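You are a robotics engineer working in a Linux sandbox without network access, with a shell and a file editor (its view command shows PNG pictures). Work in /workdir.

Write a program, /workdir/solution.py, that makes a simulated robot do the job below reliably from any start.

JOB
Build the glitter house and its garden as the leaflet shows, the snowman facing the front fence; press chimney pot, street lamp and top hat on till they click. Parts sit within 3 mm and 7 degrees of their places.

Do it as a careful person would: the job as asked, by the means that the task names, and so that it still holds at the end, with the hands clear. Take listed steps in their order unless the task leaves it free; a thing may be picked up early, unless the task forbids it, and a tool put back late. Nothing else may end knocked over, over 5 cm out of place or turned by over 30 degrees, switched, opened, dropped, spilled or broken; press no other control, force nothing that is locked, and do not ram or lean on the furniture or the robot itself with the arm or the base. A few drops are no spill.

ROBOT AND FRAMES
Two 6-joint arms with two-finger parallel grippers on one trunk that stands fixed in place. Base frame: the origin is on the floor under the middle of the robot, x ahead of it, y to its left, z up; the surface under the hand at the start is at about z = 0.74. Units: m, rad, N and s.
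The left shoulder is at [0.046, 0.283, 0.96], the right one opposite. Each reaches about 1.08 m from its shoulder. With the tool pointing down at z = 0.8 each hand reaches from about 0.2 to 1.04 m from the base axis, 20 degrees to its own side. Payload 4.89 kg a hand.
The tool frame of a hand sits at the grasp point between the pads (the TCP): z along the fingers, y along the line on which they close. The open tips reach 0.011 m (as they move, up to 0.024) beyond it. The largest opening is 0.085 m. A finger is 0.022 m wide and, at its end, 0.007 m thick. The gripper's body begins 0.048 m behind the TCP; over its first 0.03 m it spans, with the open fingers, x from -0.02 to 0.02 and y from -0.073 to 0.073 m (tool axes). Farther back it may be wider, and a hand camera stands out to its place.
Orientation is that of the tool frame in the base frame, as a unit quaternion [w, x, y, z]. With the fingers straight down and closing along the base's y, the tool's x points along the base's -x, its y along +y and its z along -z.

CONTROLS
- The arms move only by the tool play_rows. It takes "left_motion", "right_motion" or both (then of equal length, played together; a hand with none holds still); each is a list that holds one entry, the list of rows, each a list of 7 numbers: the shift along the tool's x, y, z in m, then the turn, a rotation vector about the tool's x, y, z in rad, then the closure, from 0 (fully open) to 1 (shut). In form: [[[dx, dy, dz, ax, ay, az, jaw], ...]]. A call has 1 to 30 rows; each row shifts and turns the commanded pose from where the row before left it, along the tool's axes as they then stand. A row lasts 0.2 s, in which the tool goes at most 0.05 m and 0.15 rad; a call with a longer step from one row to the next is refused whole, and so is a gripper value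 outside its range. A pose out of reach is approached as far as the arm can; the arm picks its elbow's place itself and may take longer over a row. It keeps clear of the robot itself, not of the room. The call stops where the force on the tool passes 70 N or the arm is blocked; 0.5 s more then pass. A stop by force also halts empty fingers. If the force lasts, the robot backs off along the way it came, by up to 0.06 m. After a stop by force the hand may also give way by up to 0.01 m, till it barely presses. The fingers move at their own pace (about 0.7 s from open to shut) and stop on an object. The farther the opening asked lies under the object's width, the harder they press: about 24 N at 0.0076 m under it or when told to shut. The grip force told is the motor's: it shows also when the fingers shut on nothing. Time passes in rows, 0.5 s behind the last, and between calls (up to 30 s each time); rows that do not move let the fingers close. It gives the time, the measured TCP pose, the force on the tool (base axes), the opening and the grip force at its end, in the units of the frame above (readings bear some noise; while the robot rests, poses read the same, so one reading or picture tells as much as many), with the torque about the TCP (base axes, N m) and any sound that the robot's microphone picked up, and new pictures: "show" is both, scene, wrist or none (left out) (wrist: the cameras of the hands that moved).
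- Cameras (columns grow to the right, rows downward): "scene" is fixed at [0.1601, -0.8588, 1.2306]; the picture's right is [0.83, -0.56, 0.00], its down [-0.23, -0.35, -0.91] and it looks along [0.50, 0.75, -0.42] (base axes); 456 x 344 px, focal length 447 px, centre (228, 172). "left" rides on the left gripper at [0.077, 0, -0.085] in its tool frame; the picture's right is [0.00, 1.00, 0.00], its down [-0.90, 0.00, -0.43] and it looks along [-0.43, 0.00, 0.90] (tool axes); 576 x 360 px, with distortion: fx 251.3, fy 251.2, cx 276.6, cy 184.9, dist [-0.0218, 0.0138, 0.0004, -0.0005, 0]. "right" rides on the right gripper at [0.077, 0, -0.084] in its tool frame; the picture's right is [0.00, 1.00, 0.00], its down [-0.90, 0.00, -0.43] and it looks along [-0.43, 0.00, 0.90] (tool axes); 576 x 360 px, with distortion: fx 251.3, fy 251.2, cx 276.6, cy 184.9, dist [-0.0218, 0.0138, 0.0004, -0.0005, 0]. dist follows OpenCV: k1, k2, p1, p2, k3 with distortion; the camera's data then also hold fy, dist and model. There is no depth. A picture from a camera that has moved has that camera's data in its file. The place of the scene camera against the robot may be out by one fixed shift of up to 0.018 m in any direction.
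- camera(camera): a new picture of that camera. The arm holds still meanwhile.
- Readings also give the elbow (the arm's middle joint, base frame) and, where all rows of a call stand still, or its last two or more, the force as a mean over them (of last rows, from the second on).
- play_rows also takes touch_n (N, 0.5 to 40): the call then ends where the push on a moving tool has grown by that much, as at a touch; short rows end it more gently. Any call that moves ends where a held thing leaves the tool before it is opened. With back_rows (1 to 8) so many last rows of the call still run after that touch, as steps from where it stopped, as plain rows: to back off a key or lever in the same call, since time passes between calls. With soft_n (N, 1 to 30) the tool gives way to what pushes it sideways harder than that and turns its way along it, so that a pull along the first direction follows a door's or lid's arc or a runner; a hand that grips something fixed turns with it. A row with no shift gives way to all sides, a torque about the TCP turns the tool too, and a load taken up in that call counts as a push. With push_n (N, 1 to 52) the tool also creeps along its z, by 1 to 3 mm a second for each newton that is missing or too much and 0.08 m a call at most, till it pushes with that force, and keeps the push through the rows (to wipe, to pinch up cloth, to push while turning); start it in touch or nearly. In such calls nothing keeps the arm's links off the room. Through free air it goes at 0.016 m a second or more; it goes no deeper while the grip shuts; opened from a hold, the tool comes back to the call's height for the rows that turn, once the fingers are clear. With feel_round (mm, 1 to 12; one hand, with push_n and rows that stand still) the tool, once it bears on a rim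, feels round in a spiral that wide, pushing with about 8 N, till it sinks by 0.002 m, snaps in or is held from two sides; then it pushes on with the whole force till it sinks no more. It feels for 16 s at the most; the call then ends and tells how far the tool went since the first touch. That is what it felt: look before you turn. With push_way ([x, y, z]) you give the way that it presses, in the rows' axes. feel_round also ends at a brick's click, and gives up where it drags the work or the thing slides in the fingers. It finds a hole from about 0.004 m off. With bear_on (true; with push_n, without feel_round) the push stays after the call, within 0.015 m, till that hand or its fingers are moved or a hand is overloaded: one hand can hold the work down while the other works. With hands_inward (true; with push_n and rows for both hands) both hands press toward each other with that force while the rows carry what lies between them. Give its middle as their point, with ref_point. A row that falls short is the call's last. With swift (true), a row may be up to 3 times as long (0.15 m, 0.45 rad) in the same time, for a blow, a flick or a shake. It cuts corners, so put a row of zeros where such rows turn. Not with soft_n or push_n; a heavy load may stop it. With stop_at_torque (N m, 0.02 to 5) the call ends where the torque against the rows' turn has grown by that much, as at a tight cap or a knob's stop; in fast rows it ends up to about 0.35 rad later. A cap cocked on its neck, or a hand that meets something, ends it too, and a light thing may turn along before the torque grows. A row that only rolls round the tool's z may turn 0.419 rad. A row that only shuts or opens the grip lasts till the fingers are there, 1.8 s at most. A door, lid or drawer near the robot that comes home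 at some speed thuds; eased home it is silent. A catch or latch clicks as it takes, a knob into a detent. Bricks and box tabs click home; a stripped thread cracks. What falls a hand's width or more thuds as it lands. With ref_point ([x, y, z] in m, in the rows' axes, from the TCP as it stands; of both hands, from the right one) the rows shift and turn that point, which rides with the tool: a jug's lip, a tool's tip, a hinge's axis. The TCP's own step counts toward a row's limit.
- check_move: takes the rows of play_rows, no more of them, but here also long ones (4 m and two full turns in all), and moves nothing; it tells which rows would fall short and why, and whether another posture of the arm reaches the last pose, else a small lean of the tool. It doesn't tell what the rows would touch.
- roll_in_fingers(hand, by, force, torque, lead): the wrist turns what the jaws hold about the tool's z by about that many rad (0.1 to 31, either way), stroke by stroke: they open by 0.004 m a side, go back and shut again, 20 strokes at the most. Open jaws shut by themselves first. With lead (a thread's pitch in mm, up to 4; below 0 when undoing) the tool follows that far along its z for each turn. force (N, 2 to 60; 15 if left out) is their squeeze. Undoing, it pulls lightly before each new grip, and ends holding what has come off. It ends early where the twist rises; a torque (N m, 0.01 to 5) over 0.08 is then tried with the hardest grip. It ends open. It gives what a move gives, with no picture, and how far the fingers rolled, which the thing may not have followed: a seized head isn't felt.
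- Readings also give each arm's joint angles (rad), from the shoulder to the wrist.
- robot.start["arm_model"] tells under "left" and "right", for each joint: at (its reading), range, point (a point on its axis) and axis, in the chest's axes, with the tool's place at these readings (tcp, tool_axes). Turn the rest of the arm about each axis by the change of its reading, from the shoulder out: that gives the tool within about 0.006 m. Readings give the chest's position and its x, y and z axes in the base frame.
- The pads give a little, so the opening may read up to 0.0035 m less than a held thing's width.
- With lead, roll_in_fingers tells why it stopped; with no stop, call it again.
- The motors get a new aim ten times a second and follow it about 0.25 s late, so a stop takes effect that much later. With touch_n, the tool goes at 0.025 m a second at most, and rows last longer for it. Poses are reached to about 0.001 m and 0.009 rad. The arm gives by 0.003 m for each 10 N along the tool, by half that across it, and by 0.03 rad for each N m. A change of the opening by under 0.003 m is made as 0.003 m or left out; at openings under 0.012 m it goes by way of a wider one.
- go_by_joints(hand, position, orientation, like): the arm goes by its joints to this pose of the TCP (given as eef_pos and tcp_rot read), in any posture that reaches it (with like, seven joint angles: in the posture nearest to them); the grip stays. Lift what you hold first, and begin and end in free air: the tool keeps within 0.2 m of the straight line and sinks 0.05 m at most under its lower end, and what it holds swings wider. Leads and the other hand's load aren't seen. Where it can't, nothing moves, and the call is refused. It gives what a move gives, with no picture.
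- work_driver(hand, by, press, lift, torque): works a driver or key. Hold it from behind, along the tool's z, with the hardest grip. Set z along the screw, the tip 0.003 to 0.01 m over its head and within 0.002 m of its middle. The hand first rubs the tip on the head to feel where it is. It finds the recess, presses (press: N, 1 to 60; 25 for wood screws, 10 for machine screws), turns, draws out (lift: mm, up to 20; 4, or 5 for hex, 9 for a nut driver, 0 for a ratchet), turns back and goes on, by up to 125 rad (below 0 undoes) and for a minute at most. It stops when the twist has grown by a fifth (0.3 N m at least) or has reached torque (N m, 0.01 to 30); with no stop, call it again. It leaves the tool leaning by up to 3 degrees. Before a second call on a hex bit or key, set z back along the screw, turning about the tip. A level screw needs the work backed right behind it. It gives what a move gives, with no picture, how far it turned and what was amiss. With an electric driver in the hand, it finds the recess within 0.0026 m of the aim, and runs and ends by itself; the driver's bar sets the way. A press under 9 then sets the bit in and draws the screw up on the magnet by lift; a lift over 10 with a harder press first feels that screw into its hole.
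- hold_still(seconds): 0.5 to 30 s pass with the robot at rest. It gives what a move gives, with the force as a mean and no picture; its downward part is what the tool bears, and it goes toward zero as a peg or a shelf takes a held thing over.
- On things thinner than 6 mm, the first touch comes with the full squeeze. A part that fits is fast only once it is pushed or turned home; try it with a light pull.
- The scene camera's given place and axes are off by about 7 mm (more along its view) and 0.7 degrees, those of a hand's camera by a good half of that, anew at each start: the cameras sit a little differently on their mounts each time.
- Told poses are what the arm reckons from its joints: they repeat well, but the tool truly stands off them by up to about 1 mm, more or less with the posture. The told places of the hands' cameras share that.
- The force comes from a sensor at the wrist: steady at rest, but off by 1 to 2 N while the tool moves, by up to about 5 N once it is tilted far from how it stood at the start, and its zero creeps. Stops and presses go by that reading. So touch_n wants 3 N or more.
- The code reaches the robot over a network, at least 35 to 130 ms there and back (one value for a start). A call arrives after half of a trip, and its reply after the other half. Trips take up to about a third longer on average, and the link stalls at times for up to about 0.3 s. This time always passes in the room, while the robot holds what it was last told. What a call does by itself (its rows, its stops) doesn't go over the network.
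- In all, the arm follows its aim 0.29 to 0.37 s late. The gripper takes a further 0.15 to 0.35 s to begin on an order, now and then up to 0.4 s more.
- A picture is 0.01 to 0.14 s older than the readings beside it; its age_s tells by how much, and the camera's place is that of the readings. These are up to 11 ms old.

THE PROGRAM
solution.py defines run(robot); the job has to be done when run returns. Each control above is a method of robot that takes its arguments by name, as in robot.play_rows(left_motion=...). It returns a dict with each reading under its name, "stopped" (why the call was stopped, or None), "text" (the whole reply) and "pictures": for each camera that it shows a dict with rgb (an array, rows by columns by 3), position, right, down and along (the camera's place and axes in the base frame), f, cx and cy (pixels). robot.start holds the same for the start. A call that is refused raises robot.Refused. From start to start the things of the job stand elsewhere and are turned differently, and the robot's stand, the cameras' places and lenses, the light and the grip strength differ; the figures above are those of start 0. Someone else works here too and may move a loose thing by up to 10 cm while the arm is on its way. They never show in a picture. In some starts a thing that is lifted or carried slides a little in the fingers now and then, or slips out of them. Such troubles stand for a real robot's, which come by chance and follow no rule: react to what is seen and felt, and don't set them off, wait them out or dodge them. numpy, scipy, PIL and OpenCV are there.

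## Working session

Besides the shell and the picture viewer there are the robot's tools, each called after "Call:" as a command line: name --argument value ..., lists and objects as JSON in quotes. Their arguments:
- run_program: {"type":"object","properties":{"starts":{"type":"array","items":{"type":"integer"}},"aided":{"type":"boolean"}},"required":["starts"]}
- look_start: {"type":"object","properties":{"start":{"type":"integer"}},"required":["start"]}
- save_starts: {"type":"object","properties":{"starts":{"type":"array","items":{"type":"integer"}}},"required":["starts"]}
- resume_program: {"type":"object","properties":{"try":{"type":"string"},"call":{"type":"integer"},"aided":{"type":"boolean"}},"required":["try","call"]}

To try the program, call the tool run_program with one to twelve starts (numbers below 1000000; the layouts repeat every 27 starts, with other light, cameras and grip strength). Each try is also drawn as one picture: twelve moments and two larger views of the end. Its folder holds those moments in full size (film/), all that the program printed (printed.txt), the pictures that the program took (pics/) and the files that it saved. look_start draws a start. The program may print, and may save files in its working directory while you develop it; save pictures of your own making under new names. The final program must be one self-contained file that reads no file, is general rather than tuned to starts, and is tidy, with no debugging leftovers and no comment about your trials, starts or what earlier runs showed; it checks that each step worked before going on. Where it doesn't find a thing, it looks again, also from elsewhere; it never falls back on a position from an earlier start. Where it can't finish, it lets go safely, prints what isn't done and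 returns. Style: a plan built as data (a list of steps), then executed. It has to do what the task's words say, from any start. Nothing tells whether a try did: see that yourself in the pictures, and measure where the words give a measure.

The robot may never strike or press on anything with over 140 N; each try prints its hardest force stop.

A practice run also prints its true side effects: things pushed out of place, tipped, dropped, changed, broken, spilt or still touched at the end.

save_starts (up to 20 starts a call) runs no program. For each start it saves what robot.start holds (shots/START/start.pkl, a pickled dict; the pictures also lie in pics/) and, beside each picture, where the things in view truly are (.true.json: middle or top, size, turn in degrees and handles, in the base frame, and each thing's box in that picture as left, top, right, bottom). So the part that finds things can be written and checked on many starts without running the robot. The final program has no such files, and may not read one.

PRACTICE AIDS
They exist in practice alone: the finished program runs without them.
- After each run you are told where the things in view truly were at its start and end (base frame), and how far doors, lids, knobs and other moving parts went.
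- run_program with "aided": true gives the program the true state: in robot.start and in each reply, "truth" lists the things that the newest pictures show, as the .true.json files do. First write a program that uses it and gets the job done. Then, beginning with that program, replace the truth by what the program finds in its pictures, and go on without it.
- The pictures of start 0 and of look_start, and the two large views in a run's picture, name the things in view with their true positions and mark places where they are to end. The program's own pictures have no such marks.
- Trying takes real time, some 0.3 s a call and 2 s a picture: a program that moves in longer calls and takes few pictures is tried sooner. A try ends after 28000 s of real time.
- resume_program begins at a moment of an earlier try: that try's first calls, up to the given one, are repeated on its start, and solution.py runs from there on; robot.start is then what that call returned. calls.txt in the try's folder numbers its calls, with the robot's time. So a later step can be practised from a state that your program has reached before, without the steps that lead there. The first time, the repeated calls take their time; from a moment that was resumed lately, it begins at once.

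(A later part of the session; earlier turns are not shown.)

```bash
cd /workdir; ls; wc -l src/*.py; ls dev
```

```text
__pycache__
bak
dev
pics
runs
shots
solution.py
src
start0
v
  106 src/00_head.py
   86 src/05_solid.py
  176 src/10_kit.py
   48 src/15_gripper.py
   76 src/20_view.py
  129 src/30_plate.py
  214 src/35_parts.py
  126 src/38_find.py
   78 src/40_relief.py
  232 src/50_hand.py
  130 src/60_plan.py
   41 src/65_steps.py
  429 src/70_build.py
 1871 total
base.py
build.sh
c1.py
corr0R.npy
ed.py
lib.py
logtail.py
m1.py
m2.py
m3.py
m4.py
m5.py
m6.py
m7.py
m8.py
mont.py
p1.py
p2.py
plate0.py
plate1.py
py
resume.py
s1.py
s2.py
t2.py
t3.py
t_plate.py
trace.py
vis.py
x1.py
x2.py
x3.py
x4.py
x5.py
x6.py
```

```bash
cd /workdir; cat src/00_head.py src/05_solid.py src/10_kit.py src/15_gripper.py
```

```text
"""Builds the glitter house and its garden, step by step as the leaflet shows.

Lengths are in metres, apart from the tables that describe the kit and the hand, which are in
millimetres. A pose is a 4 x 4 matrix. The kit frame lies in the middle of the base plate's top,
with x toward the back of the garden and z up. Once a hand has seen the plate, it works in that frame.
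"""
import contextlib
import functools
import itertools
import math
from collections import namedtuple

import cv2
import numpy as np
from scipy.ndimage import map_coordinates
from scipy.optimize import least_squares
from scipy.spatial import ConvexHull
from scipy.spatial.transform import Rotation

MM = 0.001
DEG = math.pi / 180
UP = np.array([0.0, 0.0, 1.0])
DOWN = np.diag([-1.0, 1.0, -1.0])


class Trouble(Exception):
    """Something did not work as planned; the step may be tried again."""


# ---------------------------------------------------------------------------- geometry

def unit(v):
    v = np.asarray(v, float)
    return v / np.maximum(np.linalg.norm(v, axis=-1, keepdims=True), 1e-12)


def turn(vector):
    return cv2.Rodrigues(np.asarray(vector, float))[0]


def turn_vector(matrix):
    return Rotation.from_matrix(matrix).as_rotvec()


def yawed(angle):
    return turn([0, 0, angle])


def pitched(angle):
    return turn([0, angle, 0])


def pose(place=(0, 0, 0), axes=np.eye(3)):
    result = np.eye(4)
    result[:3, :3], result[:3, 3] = axes, place
    return result


def inverse(p):
    return pose(-p[:3, :3].T @ p[:3, 3], p[:3, :3].T)


def carry(p, points):
    return np.asarray(points, float) @ p[:3, :3].T + p[:3, 3]


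def carry_all(poses, points):
    poses = np.asarray(poses)
    return points @ poses[:, :3, :3].transpose(0, 2, 1) + poses[:, None, :3, 3]


def shifted(p, by):
    return pose(p[:3, 3] + by, p[:3, :3])


def raised(p, by):
    return shifted(p, UP * by)


def nudged(p, change):
    """The pose shifted and turned by six numbers in its own axes."""
    return p @ pose(change[:3], turn(change[3:6]))


def heading(p):
    return math.atan2(p[1, 0], p[0, 0])


def wrapped(angle):
    return (angle + math.pi) % (2 * math.pi) - math.pi


def angle_between(a, b):
    return math.acos(np.clip(unit(a) @ unit(b), -1, 1))


def apart(a, b):
    """The distance and the angle between two poses."""
    change = inverse(a) @ b
    return np.linalg.norm(change[:3, 3]), math.acos(np.clip((np.trace(change) - 2) / 2, -1, 1))


def swing(a, b):
    """The rotation vector of the shortest turn that brings direction a to b."""
    return unit(np.cross(a, b)) * angle_between(a, b)


# ---------------------------------------------------------------------------- solids

class Piece:
    """A convex solid of one colour, made from corners given in millimetres."""

    def __init__(self, corners, colour=None):
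        corners = np.asarray(corners, float) * MM
        hull = ConvexHull(corners)
        self.corners, self.colour = corners[hull.vertices], colour
        self.planes = hull.equations[np.unique(hull.equations.round(6), axis=0, return_index=True)[1]]
        self.faces = corners[hull.simplices]

    def distance(self, points):
        """About how far the points lie outside; negative inside."""
        return (points @ self.planes[:, :3].T + self.planes[:, 3]).max(1)

    def hit(self, origin, rays):
        """How many ray lengths away each ray enters the piece; infinite for a miss."""
        height = self.planes[:, :3] @ origin + self.planes[:, 3]
        slope = rays @ self.planes[:, :3].T
        slope[slope == 0] = 1e-12
        at = -height / slope
        enter = np.where(slope < 0, at, 0).max(1)
        leave = np.where(slope > 0, at, np.inf).min(1)
        return np.where(enter < leave, enter, np.inf)

    def skin(self, spacing):
        """Points all over the surface."""
        points = [self.corners]
        for a, b, c in self.faces:
            count = math.ceil(2 * max(map(np.linalg.norm, (b - a, c - a, c - b))) / spacing)
            i, j = np.triu_indices(count + 1)
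            points.append(a + np.outer(i / count, b - a) + np.outer(1 - j / count, c - a))
        points = np.vstack(points[1:])
        thinned = np.unique(np.round(points / spacing), axis=0, return_index=True)[1]
        return np.vstack([self.corners, points[thinned]])


def box(xs, ys, zs, colour=None):
    return Piece([(x, y, z) for x in xs for y in ys for z in zs], colour)


def slab(xs, outline, colour=None):
    """An outline in y and z, drawn out along x."""
    return Piece([(x, y, z) for x in xs for y, z in outline], colour)


def lathed(colour, *profile, at=(0, 0), sides=20):
    """A round piece from its (radius, height) pairs."""
    angles = np.linspace(0, 2 * math.pi, sides, endpoint=False)
    return Piece([(at[0] + r * math.cos(a), at[1] + r * math.sin(a), z)
                  for r, z in profile for a in angles], colour)


def first_hits(pieces, frame, origin, rays):
    """For each ray the index of the piece that it meets first (or -1), and how far away."""
    local = inverse(frame)
    origin, rays = carry(local, origin), rays @ local[:3, :3].T
    depths = np.array([piece.hit(origin, rays) for piece in pieces])
    nearest = depths.min(0)
    return np.where(np.isfinite(nearest), depths.argmin(0), -1), nearest


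class Body:
    """Pieces at a pose."""

    def __init__(self, pieces, frame):
        self.pieces, self.frame = pieces, frame
        corners = carry(frame, np.vstack([piece.corners for piece in pieces]))
        self.low, self.high = corners.min(0), corners.max(0)


def clearance(points, bodies, limit):
    """The least distance from the points to any of the bodies, up to a limit."""
    least, low, high = limit, points.min(0), points.max(0)
    for body in bodies:
        if np.all(low < body.high + least) and np.all(high > body.low - least):
            near = points[points[:, 2] < body.high[2] + least]
            near = near[np.all((near > body.low - least) & (near < body.high + least), 1)]
            if len(near):
                local = carry(inverse(body.frame), near)
                least = min(least, *(piece.distance(local).min() for piece in body.pieces))
        if least <= 0:
            break
    return least

# ---------------------------------------------------------------------------- the kit (mm)

TABLE_HEIGHT = 0.74
PLATE_HALF = (85, 130)
TABLE, BOARD, RACK = -22, -13, -4

# The plate's slots (x, y, length along x, length along y) and holes (x, y, diameter).
OPENINGS = (
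    (-28, -127, 36.5, 5.5), (-64, -83, 5.5, 36.5), (-64, -24, 5.5, 36.5), (-64, 30, 5.5, 26.5),
    (-64, 84, 5.5, 36.5), (40, -4.5, 30.5, 5.5), (40, 64.5, 30.5, 5.5), (10, 30, 5.5, 44.5),
    (70, 30, 5.5, 44.5), (64, -110, 10.5), (64, -50, 10.5), (-4, 96, 10.5), (-4, -76, 26.9),
    (40, 30, 38.8))
LAMP_PEG = (-28, -14)

# The slots of the rack beside the plate, in which the flat parts come.
RACK_SLOTS = [pose(np.array([x, y, BOARD]) * MM) for y in (202, 295, 380) for x in (-65, 5, 75)]

# What things can rest on.
FLOORS = (
    box((-146, 500), (-1100, 700), (TABLE - 30, TABLE)),
    box((-132, 101), (-438, 428), (TABLE, BOARD)),
    box((-85, 95), (-362, -318), (BOARD, RACK)),
    box((-85, 95), (160, 420), (BOARD, RACK)),
    box((-80, 90), (-140, 130), (BOARD, 0)))

# What stands round the work: pegs, the plate's brackets, leaflet, stamps and paper racks.
FURNITURE = (
    lathed(None, (3, 0), (3, 8), at=LAMP_PEG, sides=8),
    lathed(None, (3, BOARD), (3, BOARD + 8), at=(75, -405), sides=8),
    *(box(xs, ys, (BOARD, RACK)) for xs in ((-87, -60), (75, 98))
      for ys in ((-148, -120), (105, 133))),
    Piece([(x, y, z) for y in (-162, 380) for x, z in ((110, TABLE), (285, 240), (300, TABLE))]),
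    *(piece for y in (-240, -340) for piece in (
        box((138, 180), (y - 35, y + 35), (TABLE, 2)),
        lathed(None, (9, 0), (18, 45), (10, 62), at=(159, y), sides=8))),
    Piece([(x, y, z) for x, y in ((127, -442), (123, -517), (238, -524), (242, -448))
           for z in (TABLE, 17)]),
    box((126, 240), (-508, -455), (17, 96)),
    box((128, 250), (-900, -565), (TABLE, 105)))


def tree(colour, radii):
    """Tiers of 12 mm on a trunk, under a tip of snow."""
    tiers = [lathed(colour, (r - 0.4, z), (r - 0.4, z + 9.5), (upper, z + 12))
             for z, r, upper in zip(itertools.count(8.8, 12), radii, radii[1:] + (6.5,))]
    top = 8.8 + 12 * len(radii)
    return [lathed("wood", (4, 0), (5, 1), (5, 8.8)), *tiers,
            lathed("white", (6.5, top), (0.5, top + 11))]


def panel(colour, tab, *outlines):
    """Flat pieces, 5 mm thick, over a tab."""
    tab_outline = [(y * s, z) for s in (-1, 1) for y, z in
                   ((tab / 2 - 1.5, 0), (tab / 2, 1.5), (tab / 2, 9))]
    return [slab((-2.5, 2.5), outline, colour) for outline in (tab_outline, *outlines)]


def pointed(y, half, bottom, shoulder, top):
    return [(y - half, bottom), (y + half, bottom), (y - half, shoulder), (y + half, shoulder),
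            (y, top)]


def rail(half, bottom, top):
    return [(y, z) for y in (-half, half) for z in (bottom, top)]


def roof_side(side):
    return [slab((-43, 43), [(side * y, z) for y, z in outline], colour) for colour, outline in (
        ("red", ((47.5, 0), (50, 2.2), (13.5, 38), (11.3, 35.8))),
        ("white", ((13.5, 38), (11.3, 35.8), (0, 47), (0, 51.3))))]


SHAPES = {
    "tea light": [lathed("cream", (17.5, 0), (19, 1.5), (19, 21.7)),
                  lathed("white", (19, 21.7), (19, 22)),
                  lathed("amber", (2, 22), (3.7, 26.5), (3, 32), (0.4, 39), sides=10)],
    "side wall": panel("mint", 30, rail(27, 9, 58)),
    "door gable": [*panel("pink", 44, pointed(0, 37, 9, 60, 97)),
                   slab((-2.6, 2.6), rail(10, 9, 35) + rail(7.5, 39, 40) + rail(3, 42, 43), "crimson")],
    "back gable": panel("pink", 44, pointed(0, 37, 9, 60, 97)),
    "roof": [*roof_side(-1), *roof_side(1), box((-10, 10), (-10, 10), (42, 70), "white"),
             lathed("wood", (3, 70), (3, 76.5), (1.8, 78), sides=10)],
    "chimney pot": [lathed("clay", (7.5, 0), (7.5, 13.5)), lathed("clay", (8.3, 13.5), (8.3, 16)),
                    lathed("black", (5.2, 15), (5.2, 16.1)), lathed("umber", (3.6, -0.1), (3.6, 1))],
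    "tall tree": tree("purple", (18.5, 15.5, 12, 9)),
    "small tree": tree("green", (16.5, 13, 9)),
    "snowman": [lathed("white", (12, 0), (13, 1), (13, 29), (11, 32)),
                lathed("blue", (11.8, 32), (11.8, 36)),
                lathed("white", (10, 36), (10, 48), (7, 51)),
                lathed("wood", (3, 51), (3, 57.5), (1.8, 59), sides=10),
                Piece([(-19.5, 0, 42), (-9, -2, 42), (-9, 2, 42), (-9, 0, 40), (-9, 0, 44)], "clay")],
    "street lamp": [lathed("black", (8, 0), (8, 12)), lathed("black", (6, 12), (6, 47)),
                    lathed("yellow", (6, 47), (8.5, 50), (8.5, 64)),
                    lathed("black", (9.5, 64), (9.5, 65), (2, 70)),
                    lathed("black", (1.8, 70), (1.8, 74), sides=8)],
    "top hat": [lathed("black", (12, 0), (12, 1.5)), lathed("red", (8.3, 1.5), (8.3, 5.3)),
                lathed("black", (8, 5.3), (8, 16))],
    "gate": panel("red", 26, rail(23, 9, 13), rail(23, 24, 28),
                  *(pointed(y, 4, 9, top - 4, top)
                    for y, top in ((-19, 41), (-6.3, 46), (6.3, 46), (19, 41)))),
    "fence": panel("white", 36, rail(28, 9, 13), rail(28, 24, 28),
                   *(pointed(y, 4, 9, 35, 39) for y in (-24, -12, 0, 12, 24))),
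}


# key, radius: the colour that gives a part away, and the size of that patch; tilts: how the part
# may rest (upright, lying, otherwise); turns: how many ways round it looks and fits the same (0 for
# a round part); squeeze: how far under its width the jaws are told to close.
Kind = namedtuple("Kind", "key radius tilts turns squeeze")
KINDS = {
    "roof": Kind("red", 35, (0, 90), 2, 10),
    "tall tree": Kind("purple", 16, (0, 106, 35, 65), 0, 7),
    "small tree": Kind("green", 14, (0, 108, 38, 65), 0, 7),
    "snowman": Kind("blue", 10, (0, 90), 1, 7),
    "street lamp": Kind("yellow", 8, (0, 89), 0, 12),
    "tea light": Kind("amber", 4, (0, 90), 0, 3.6),
    "chimney pot": Kind("clay", 8, (0, 90, 180), 0, 11),
    "top hat": Kind("black", 9, (0, 105, 180), 0, 11),
    "door gable": Kind("pink", 30, (0, 90, 30, 60), 2, 7),
    "back gable": Kind("pink", 30, (0, 90, 30, 60), 2, 7),
    "side wall": Kind("mint", 24, (0, 90, 30, 60), 2, 7),
    "gate": Kind("red", 18, (0, 90, 30, 60), 2, 7),
    "fence": Kind("white", 18, (0, 90, 30, 60), 2, 7),
}

# Where the pads may grip, best first: the width there, the ways (degrees) in which the jaws may
# stand, and the half breadth, bottom and top of the patch that they touch. By its ends, a round
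# part is gripped along its axis.
FACES, EDGES, ENDS = (90, 270), (0, 180), (90, -90)
HOLDS = {
    "roof": [(20, (90,), 9, 53, 70), (20, (0,), 9, 53, 70)],
    "tall tree": [(37, (0,), 0, 9, 19)],
    "small tree": [(33, (0,), 0, 9, 19)],
    "snowman": [(26, range(0, 360, 20), 0, 2, 29)],
    "street lamp": [(12, (0,), 0, 13, 46), (16, (0,), 0, 0, 12), (74, ENDS, 2, -2, 2)],
    "tea light": [(38, (0,), 0, 2, 21)],
    "chimney pot": [(15, (0,), 0, 0, 16), (16, ENDS, 4, -4, 4)],
    "top hat": [(16, (0,), 0, 2, 16), (16, ENDS, 4, -4, 4)],
    "door gable": [(5, FACES, 18, 40, 78), (74, EDGES, 2, 12, 58)],
    "back gable": [(5, FACES, 18, 40, 78), (74, EDGES, 2, 12, 58)],
    "side wall": [(5, FACES, 26, 25, 58), (54, EDGES, 2, 12, 58)],
    "gate": [(5, FACES, 22, 12, 38), (46, EDGES, 2, 10, 36)],
    "fence": [(5, FACES, 27, 12, 35), (56, EDGES, 2, 10, 35)],
}

PANELS = [kind for kind, holds in HOLDS.items() if holds[0][1] is FACES]
FIXTURES = [Body([piece], pose()) for piece in FLOORS + FURNITURE]
CORNERS = {kind: np.vstack([piece.corners for piece in pieces]) for kind, pieces in SHAPES.items()}
MIDDLES = {kind: UP * corners[:, 2].max() / 2 for kind, corners in CORNERS.items()}


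@functools.lru_cache(None)
def part_skin(kind):
    return np.vstack([piece.skin(5 * MM) for piece in SHAPES[kind]])


def middle_of(kind, frame):
    return carry(frame, MIDDLES[kind])


def tilt_of(frame):
    return angle_between(frame[:3, 2], UP)


def lowest(kind, frame):
    return carry(frame, CORNERS[kind])[:, 2].min()


def equivalents(kind, frame):
    """The poses in which the part looks and fits the same as in this one."""
    count = 1 if "gable" in kind and tilt_of(frame) < 20 * DEG else KINDS[kind].turns or 24
    if not KINDS[kind].turns and 20 * DEG < tilt_of(frame) < 160 * DEG:
        frame = frame @ pose(axes=yawed(math.atan2(frame[2, 1], frame[2, 0])))
    return np.array([frame @ pose(axes=yawed(2 * math.pi * i / count)) for i in range(count)])



# ---------------------------------------------------------------------------- the gripper (mm)

FULL_GAP = 85.3 * MM
PAD_HALF, PAD_LENGTH = 11 * MM, 37.5 * MM

# Palm, camera, the box opposite it, body and wrist, each with the spacing of its test points.
HOUSING = (
    (box((-20, 20), (-30, 30), (-96, -48)), 8),
    (Piece([(x, y, z) for y in (-17, 17)
            for x, z in ((91, -79), (102, -100), (75, -114), (36, -128), (36, -114), (64, -91))]), 6),
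    (box((-57, -30), (-20, 20), (-122, -79)), 6),
    (lathed(None, (34, -88), (43, -98), (43, -160), sides=12), 10),
    (lathed(None, (55, -160), (65, -300), sides=10), 18))


def tip_reach(gap):
    """How far the fingertips stand beyond the tool's origin at this opening."""
    lean = math.asin(gap / MM / 114.3 - 0.103)
    return (57.15 * math.cos(lean) - 32.8) * MM


@functools.lru_cache(None)
def fingers(opening):
    """Pads, their backs and the links in the tool frame, for an opening in whole millimetres."""
    half, tip = opening / 2, tip_reach(opening * MM) / MM
    pad, elbow = (half, half + 7), (10, 64 + 0.17 * opening)
    layers = (
        ((9, pad, tip), (11, pad, tip - 2), (11, pad, tip - 38)),
        ((8, (half + 7, half + 11), tip - 6), (8, (half + 7, half + 14), tip - 12),
         (8, (half + 7, half + 16), tip - 38)),
        ((14, (half + 2, half + 16), tip - 37), (20, (half + 2, half + 27), tip - 45),
         (20, elbow, -66), (20, elbow, -100)))
    return [Piece([(s * x, side * y, z) for x, ys, z in part for y in ys for s in (-1, 1)])
            for part in layers for side in (-1, 1)]


@functools.lru_cache(None)
def hand_skin(opening):
    """Test points all over the hand and wrist, in the tool frame."""
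    spaced = [*zip(fingers(opening), (4, 4, 4, 4, 7, 7)), *HOUSING]
    points = np.vstack([piece.skin(spacing * MM) for piece, spacing in spaced])
    return points[np.all([piece.distance(points) > -MM for piece, _ in spaced], 0)]


def whole_mm(length):
    return round(length / MM)
```

```bash
cd /workdir; cat src/20_view.py src/30_plate.py src/35_parts.py
```

```text
# ---------------------------------------------------------------------------- pictures

class Camera:
    """What has been learnt about one camera: its mounting error and its colour cast."""

    def __init__(self):
        self.error = np.zeros(6)
        self.white = None


class View:
    """One picture with its geometry, and the pose and opening of the hand that took it."""

    def __init__(self, picture, camera, base, tool, gap):
        self.camera, self.tool, self.gap = camera, tool, gap
        self.rgb = np.asarray(picture["rgb"], np.float32) / 255
        u, _, vt = np.linalg.svd(np.array([picture[k] for k in ("right", "down", "along")]).T)
        self.told = base @ pose(picture["position"], u @ vt)
        self.focal = np.array([picture["f"], picture.get("fy", picture["f"])])
        self.centre = np.array([picture["cx"], picture["cy"]])
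        self.dist = np.array(picture.get("dist", [0] * 5), float)
        self.size = np.array(self.rgb.shape[1::-1])
        self.cache = {}

    @property
    def eye(self):
        return nudged(self.told, self.camera.error)

    def project(self, points, eye=None):
        local = carry(inverse(self.eye if eye is None else eye), points)
        depth = np.maximum(local[..., 2], 1e-3)
        x, y = np.clip(local[..., 0] / depth, -3, 3), np.clip(local[..., 1] / depth, -3, 3)
        k1, k2, p1, p2, k3 = self.dist
        r = x * x + y * y
        gain = 1 + r * (k1 + r * (k2 + r * k3))
        bent = np.stack([x * gain + 2 * p1 * x * y + p2 * (r + 2 * x * x),
                         y * gain + 2 * p2 * x * y + p1 * (r + 2 * y * y)], -1)
        return bent * self.focal + self.centre

    def rays(self, pixels):
        flat = ((np.asarray(pixels, float) - self.centre) / self.focal).reshape(-1, 1, 2)
        flat = cv2.undistortPoints(flat, np.eye(3), self.dist).reshape(-1, 2)
        return np.c_[flat, np.ones(len(flat))] @ self.eye[:3, :3].T

    def shows(self, pixels, margin=2):
        return np.all((pixels > margin) & (pixels < self.size - 1 - margin), -1)

    def sample(self, image, pixels, smooth=False):
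        """The image's values at an array of pixels, given as rows by columns by 2."""
        return cv2.remap(image, np.asarray(pixels, np.float32), None,
                         cv2.INTER_CUBIC if smooth else cv2.INTER_LINEAR,
                         borderMode=cv2.BORDER_REPLICATE)


def flat_grid(frame, xs, ys, z=0.0):
    x, y = np.meshgrid(xs, ys, indexing="ij")
    return carry(frame, np.stack([x, y, np.full_like(x, z)], -1))


def peak_offsets(response, steps, best):
    """Where along the steps each row's best peak lies, how high it is, and whether it is inside."""
    inner = np.clip(best, 1, len(steps) - 2)
    a, b, c = (response[np.arange(len(best)), inner + k] for k in (-1, 0, 1))
    fine = np.clip(0.5 * (a - c) / np.minimum(a - 2 * b + c, -1e-9), -1, 1)
    return steps[inner] + fine * (steps[1] - steps[0]), b, best == inner


def image_normals(view, points, tangents, outward):
    """Pixels of points on an outline, and the outline's outward normals in the picture."""
    pixels = view.project(points)
    along = unit(view.project(points + tangents * 1e-4) - pixels)
    normals = np.c_[along[:, 1], -along[:, 0]]
    side = np.sum((view.project(points + outward * 1e-4) - pixels) * normals, 1)
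    return pixels, normals * np.sign(side)[:, None]


# ---------------------------------------------------------------------------- the base plate

def opening_outlines():
    """Points along the rims of the plate's slots and holes, with their outward normals."""
    points, normals = [], []
    for x, y, *size in OPENINGS:
        if len(size) == 1:
            angles = np.linspace(0, 2 * math.pi, 12 + int(size[0] / 2), endpoint=False)
            ways = np.c_[np.cos(angles), np.sin(angles)]
            points += list([x, y] + ways * size[0] / 2)
            normals += list(ways)
            continue
        for axis in (0, 1):
            way, across = np.eye(2)[axis], np.eye(2)[1 - axis]
            spots = np.linspace(-0.42, 0.42, 8) if size[1 - axis] > 10 else (-0.1, 0.1)
            for sign in (-1, 1):
                points += [[x, y] + way * sign * size[axis] / 2 + across * t * size[1 - axis]
                           for t in spots]
                normals += [way * sign] * len(spots)
    pad = np.zeros((len(points), 1))
    return np.hstack([points, pad]) * MM, np.hstack([normals, pad])


RIM_POINTS, RIM_NORMALS = opening_outlines()


def plate_pattern(cell):
    """The plate as seen from above: 1 for its top, 0 for its openings."""
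    x, y = np.meshgrid(*(np.arange(-half + 6, half - 5, cell / MM) for half in PLATE_HALF),
                       indexing="ij")
    pattern = np.ones(x.shape, np.float32)
    for cx, cy, *size in OPENINGS:
        if len(size) == 1:
            pattern[np.hypot(x - cx, y - cy) < size[0] / 2] = 0
        else:
            pattern[(abs(x - cx) < size[0] / 2) & (abs(y - cy) < size[1] / 2)] = 0
    return cv2.GaussianBlur(pattern, (0, 0), 3 * MM / cell)


def match_plate(view, around, reach, yaws):
    """The best match of the plate's pattern near a pose: its score and the kit frame."""
    cell = 2 * MM
    pattern = plate_pattern(cell)
    steps = np.arange(-reach, reach, cell)
    best = (-1.0, around)
    for yaw in yaws:
        frame = around @ pose(axes=yawed(yaw))
        pixels = view.project(flat_grid(frame, steps, steps))
        flat = view.sample(view.rgb.min(2), pixels) * view.shows(pixels)
        flat = cv2.GaussianBlur(flat, (0, 0), 2.5 * MM / cell)
        flat[::2, ::2] += 0.03  # keeps blank areas from matching
        score = cv2.matchTemplate(flat, pattern, cv2.TM_CCOEFF_NORMED)
        spot = np.unravel_index(score.argmax(), score.shape)
        middle = steps[0] + (np.array(spot) + (np.array(pattern.shape) - 1) / 2) * cell
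        if score[spot] > best[0]:
            best = (float(score[spot]), frame @ pose([*middle, 0]))
    return best


def rim_edges(view, kit, reach, hidden=None):
    """Finds the rims in a picture: their kit points, their pixels and the normals there."""
    axes = kit[:3, :3].T
    points = carry(kit, RIM_POINTS)
    pixels, normals = image_normals(view, points, np.cross(UP, RIM_NORMALS) @ axes,
                                    RIM_NORMALS @ axes)
    steps = np.arange(-reach, reach + 0.01, 0.25)
    light = cv2.GaussianBlur(view.rgb.min(2) ** 2.2, (0, 0), 0.6)
    lines = pixels[:, None] + normals[:, None] * steps[:, None]
    values = map_coordinates(light, [lines[..., 1], lines[..., 0]], order=3, mode="nearest")
    slope = np.gradient(values, axis=1)
    offset, strength, inner = peak_offsets(slope, steps, slope.argmax(1))
    good = inner & (strength > 0.03 * values.max(1)) & (strength > 0.004) & view.shows(pixels, 6)
    if hidden is not None:
        good &= ~hidden(points)
    return RIM_POINTS[good], (pixels + normals * offset[:, None])[good], normals[good]


def rim_misses(view, kit, edges, eye):
    points, pixels, normals = edges
    return np.sum((view.project(carry(kit, points), eye) - pixels) * normals, 1)


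def level_nudged(kit, change):
    return nudged(kit, [change[0], change[1], change[2], 0, 0, change[3]])


def calibrate(views, kit):
    """Solves for the kit frame and the mounting error of the camera that took the views.

    Returns the kit frame and the share of the rims that the solution explains.
    """
    camera = views[0].camera
    spread = np.r_[np.array([4, 4, 12]) * MM, np.full(3, 0.8 * DEG), np.full(3, 50 * MM), 0.3,
                   np.full(3 * len(views), 0.3 * MM)]
    state = np.r_[camera.error, np.zeros(len(spread) - 6)] / spread

    def misses(scaled, edges):
        x = scaled * spread
        found = [rim_misses(view, level_nudged(kit, x[6:10]), seen,
                            shifted(nudged(view.told, x[:6]), slack))
                 for view, seen, slack in zip(views, edges, x[10:].reshape(-1, 3))]
        return np.concatenate(found)

    for reach in (14, 12, 9, 6, 4, 2.5, 2):
        edges = [rim_edges(view, level_nudged(kit, (state * spread)[6:10]), reach)
                 for view in views]
        loose = np.r_[np.ones(10), np.full(len(state) - 10, 1 if reach < 5 else 5)]
        state = least_squares(
            lambda s: np.r_[softened(misses(s, edges), reach / 6), s * loose * reach / 6],
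            state, max_nfev=12).x
        camera.error = (state * spread)[:6]
    solved = level_nudged(kit, (state * spread)[6:10])
    seen = sum(view.shows(view.project(carry(solved, RIM_POINTS)), 6).sum() for view in views)
    return solved, np.sum(abs(misses(state, edges)) < 0.6) / max(seen, 1)


def softened(misses, scale):
    """Residuals whose squares grow only slowly beyond the scale."""
    return np.sign(misses) * scale * np.sqrt(np.log1p((misses / scale) ** 2))



def plate_white(views, kit):
    """The colour in which the camera shows the white plate."""
    spots = flat_grid(kit, np.linspace(-0.07, 0.07, 20), np.linspace(-0.11, 0.11, 30))
    seen = [view.sample(view.rgb, pixels)[view.shows(pixels) & (pixels[..., 1] < view.centre[1])]
            for view in views for pixels in [view.project(spots)]]
    return np.median(np.vstack(seen), 0)


# ---------------------------------------------------------------------------- seeing the parts

# Ranges of hue (degrees), saturation and brightness (1 is the plate's), and how telling each is.
COLOURS = {
    "green": ((70, 140), (0.3, 1), (0.08, 0.7), 1),
    "purple": ((250, 335), (0.22, 1), (0.08, 0.7), 1),
    "red": ((-14, 9), (0.33, 1), (0.2, 2), 1),
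    "crimson": ((-14, 10), (0.72, 1), (0.15, 0.8), 1),
    "clay": ((12, 24), (0.6, 1), (0.22, 2), 1),
    "umber": ((-10, 30), (0.55, 1), (0, 0.4), 0.7),
    "blue": ((200, 265), (0.2, 1), (0.12, 0.8), 1.5),
    "yellow": ((43, 62), (0.62, 1), (0.45, 2), 1.5),
    "amber": ((34, 46), (0.64, 1), (0.5, 2), 2),
    "pink": ((-28, 4), (0.17, 0.58), (0.45, 2), 1),
    "mint": ((95, 175), (0.15, 0.6), (0.35, 2), 1),
    "black": ((0, 360), (0, 0.42), (0, 0.33), 1),
    "white": ((0, 360), (0, 0.2), (0.6, 2), 0.5),
    "cream": ((0, 360), (0, 0.33), (0.45, 2), 0.15),
    "wood": ((26, 35), (0.42, 0.72), (0.35, 2), 0.2),
}


def ramp(value, low, high, soft):
    return np.clip(1 + np.minimum(value - low, high - value) / soft, 0, 1)


def coloured(view, colour):
    """How much each pixel looks like the colour, from 0 to 1."""
    if "hsv" not in view.cache:
        balanced = cv2.GaussianBlur(view.rgb, (0, 0), 0.6) / view.camera.white.astype(np.float32)
        hue, saturation, value = cv2.split(cv2.cvtColor(balanced, cv2.COLOR_RGB2HSV))
        view.cache["hsv"] = hue, saturation * value / np.maximum(value, 0.18), value
    if colour not in view.cache:
        hue, saturation, value = view.cache["hsv"]
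        (first, last), saturations, values, _ = COLOURS[colour]
        off = abs((hue - (first + last) / 2 + 180) % 360 - 180)
        view.cache[colour] = (ramp(off, -1e3, (last - first) / 2, 3 + (last - first) / 10)
                              * ramp(saturation, *saturations, 0.1) * ramp(value, *values, 0.1))
    return view.cache[colour]


def lattice(low, high, step):
    xs, ys = (np.arange(a, b + step, step) for a, b in zip(low, high))
    return np.stack(np.meshgrid(xs, ys), -1)


class Sight:
    """A view together with how far one can see in it before a known body is in the way."""

    def __init__(self, view, bodies):
        self.view, self.eye = view, view.eye
        pixels = lattice((0, 0), view.size - 2, 2)
        if "rays" not in view.cache:
            view.cache["rays"] = view.rays(pixels.reshape(-1, 2)).reshape(*pixels.shape[:2], 3)
        self.rays = view.cache["rays"]
        hand = Body([*fingers(whole_mm(view.gap)), HOUSING[0][0]], view.tool)
        depth = np.where(np.isfinite(self.depths([hand])), 0, np.minimum(self.depths(bodies), 9))
        self.depth = cv2.erode(depth.astype(np.float32), np.ones((3, 3), np.uint8))
        parts = [body for body in bodies if body.pieces[0].colour]
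        self.unclaimed = cv2.resize(np.isinf(self.depths(parts)).astype(np.float32), tuple(view.size))

    def depths(self, bodies):
        nearest = np.full(self.rays.shape[:2], np.inf)
        for body in bodies:
            for piece in body.pieces:
                corners = carry(body.frame, piece.corners)
                ahead = (corners - self.eye[:3, 3]) @ self.eye[:3, 2] > 0.01
                window = np.s_[:, :]
                if ahead.all():
                    pixels = self.view.project(corners) / 2
                    low, high = (np.maximum(edge, 0).astype(int)
                                 for edge in (pixels.min(0) - 3, pixels.max(0) + 4))
                    window = np.s_[low[1]:high[1], low[0]:high[0]]
                rays = self.rays[window]
                if ahead.any() and rays.size:
                    found = first_hits([piece], body.frame, self.eye[:3, 3], rays.reshape(-1, 3))[1]
                    nearest[window] = np.minimum(nearest[window], found.reshape(rays.shape[:2]))
        return nearest

    def distance(self, points):
        return (points - self.eye[:3, 3]) @ self.eye[:3, 2]

    def free(self, pixels, distance):
        """Whether something at this distance would show at these pixels."""
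        column, row = np.moveaxis(np.clip(np.round(pixels / 2), 0, np.array(self.depth.shape[::-1]) - 1), -1, 0)
        return self.view.shows(pixels) & (self.depth[row.astype(int), column.astype(int)] > distance - 4 * MM)

    def colours(self, kind, frame, pixels):
        """The part's colour at each pixel, or an empty string, and the part's distance there."""
        index, depth = first_hits(SHAPES[kind], frame, self.eye[:3, 3], self.view.rays(pixels.reshape(-1, 2)))
        names = np.array([piece.colour for piece in SHAPES[kind]] + [""])
        return names[index].reshape(pixels.shape[:-1]), depth.reshape(pixels.shape[:-1])


def likeness(sights, kind, frame, shifts=np.zeros((1, 3)), only=None):
    """How well the pictures' colours match the part, and what share of it shows, for each shift."""
    score, weight, shown = *np.zeros((2, len(shifts))), []
    middle = carry(frame, MIDDLES[kind])
    for sight in sights:
        view, distance = sight.view, sight.distance(middle)
        if distance < 0.06 or not view.shows(view.project(middle), -20):
            continue
        corners = view.project(carry(frame, CORNERS[kind]))
        low, high = corners.min(0), corners.max(0)
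        step = max(1.0, math.sqrt(np.prod(high - low)) / (24 if len(shifts) > 1 else 48))
        moves = (view.project(middle + shifts) - view.project(middle)) / step
        reach = math.ceil(abs(moves).max()) + 1
        pixels = lattice(low - (reach + 3) * step, high + (reach + 3) * step, step)
        inner = pixels[reach:-reach, reach:-reach]
        names, depth = sight.colours(kind, frame, inner)
        if len(shifts) == 1:
            distance = np.pad(np.where(names == "", distance - 20 * MM, depth), reach, "edge")
        else:
            distance -= 20 * MM
        free = sight.free(pixels, distance).astype(np.float32)

        def summed(image, mask):
            return view.sample(cv2.matchTemplate(image, mask, cv2.TM_CCORR), moves[None] + reach)[0]

        body = (names != "").astype(np.float32)
        share = summed(free, body) / (body.sum() + 1e-6)
        shown.append(share)
        for colour in [only] if only else {piece.colour for piece in SHAPES[kind]}:
            own = (names == colour).astype(np.float32)
            around = np.maximum(cv2.dilate(own, np.ones((5, 5), np.uint8)), body) - own
            seen = view.sample(coloured(view, colour), pixels) * free
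            union = np.maximum(summed(free, own) + summed(seen, around), 0) + 0.01
            trust = COLOURS[colour][3] * np.sqrt(union) * step * sight.distance(middle)
            score += trust * summed(seen, own) / union
            weight += trust
    return score / (weight + 1e-9), np.mean(shown or [0 * score], 0)


def outline(sight, kind, frame):
    """Visible points where the part's colours end: in its own frame, with normals and colours."""
    view, found = sight.view, []
    for piece in SHAPES[kind]:
        corners = view.project(carry(frame, piece.corners))
        ring = cv2.convexHull(corners.astype(np.float32), returnPoints=False)[:, 0]
        ring = np.r_[ring, ring[0]]
        sides = np.diff(corners[ring], axis=0)
        ends = np.r_[0, np.cumsum(np.linalg.norm(sides, axis=1))]
        at = np.linspace(0, ends[-1], int(np.clip(ends[-1] / 2.5, 8, 120)), endpoint=False) + 0.01
        points = np.stack([np.interp(at, ends, values) for values in piece.corners[ring].T], 1)
        along = unit(sides[np.minimum(np.searchsorted(ends, at), len(sides)) - 1])
        found.append((points, np.c_[along[:, 1], -along[:, 0]], np.full(len(at), piece.colour)))
    points, normals, names = map(np.concatenate, zip(*found))
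    places = carry(frame, points)
    pixels = view.project(places)
    (inside, outside), (depth, _) = sight.colours(kind, frame, np.stack([pixels - 0.3 * normals, pixels + 1.2 * normals]))
    good = ((inside == names) & (outside != names) & sight.free(pixels, sight.distance(places))
            & (depth > sight.distance(places) - 8 * MM) & view.shows(pixels, 4))
    return points[good], normals[good], names[good]


def edges(sight, kind, frame, reach):
    """Looks for the part's outline: its points, their pixels, normals and weights."""
    view = sight.view
    points, normals, names = outline(sight, kind, frame)
    pixels = view.project(carry(frame, points))
    if not len(points):
        return points, pixels, normals, np.zeros(0)
    steps = np.arange(-reach - 2, reach + 2.01, 0.5)
    lines = pixels[:, None] + normals[:, None] * steps[:, None]
    if "soft" not in view.cache:
        view.cache["soft"] = cv2.GaussianBlur(view.rgb, (0, 0), 0.7)
    values = view.sample(view.cache["soft"], lines, smooth=True)
    slope = np.linalg.norm(values[:, 5:-3] - values[:, 3:-5], axis=2)
    own = np.zeros(lines.shape[:2])
    for colour in np.unique(names):
        own[names == colour] = view.sample(coloured(view, colour), lines[names == colour])
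    drop = (own[:, :-8] + own[:, 2:-6] - own[:, 6:-2] - own[:, 8:]) / 2
    peaks = slope >= cv2.dilate(slope, np.ones((1, 3), np.uint8))
    merit = peaks * np.minimum(slope, 0.15) * (0.2 + np.maximum(drop, -0.2)) / (1 + (steps[4:-4] / reach) ** 2)
    best = merit.argmax(1)
    offset, _, inner = peak_offsets(slope, steps[4:-4], best)
    weights = np.clip(merit[np.arange(len(best)), best] / 0.05 - 0.05, 0, 1) * inner
    return points, pixels + normals * offset[:, None], normals, weights


def refine(sights, kind, frame, spread, axes=np.eye(3), reaches=(6, 4, 3, 2, 2)):
    """Fits the part's outline to the pictures, starting from a pose that is trusted as far as
    the spread says (three shifts and three turns, in the given axes).

    Returns the pose and the share of the outline that was found.
    """
    middle = carry(frame, MIDDLES[kind])

    def moved(state):
        change = state * spread
        spin = turn(axes @ change[3:])
        return pose(middle + axes @ change[:3] - spin @ middle, spin) @ frame

    def misses(state):
        at = moved(state)
        return np.concatenate([np.sum((sight.view.project(carry(at, points), sight.eye) - pixels) * normals, 1)
                               for sight, (points, pixels, normals, _) in zip(sights, found)])

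    state = np.zeros(6)
    for reach in reaches:
        found = [edges(sight, kind, moved(state), reach) for sight in sights]
        weights = np.concatenate([seen[3] for seen in found])
        if len(weights) < 8:
            return frame, 0.0
        miss = misses(state)
        rates = np.stack([misses(state + 0.01 * way) - miss for way in np.eye(6)], 1) / 0.01
        change = np.zeros(6)
        for scale in np.linspace(reach / 2, max(reach / 5, 0.5), 6):
            trust = weights / (1 + ((miss + rates @ change) / scale) ** 2) / (2 + scale) ** 2
            change = -np.linalg.solve(rates.T * trust @ rates + np.eye(6), rates.T * trust @ miss + state)
        state += change
    return moved(state), float(np.mean((abs(misses(state)) < 1) * np.minimum(weights * 3, 1)))
```

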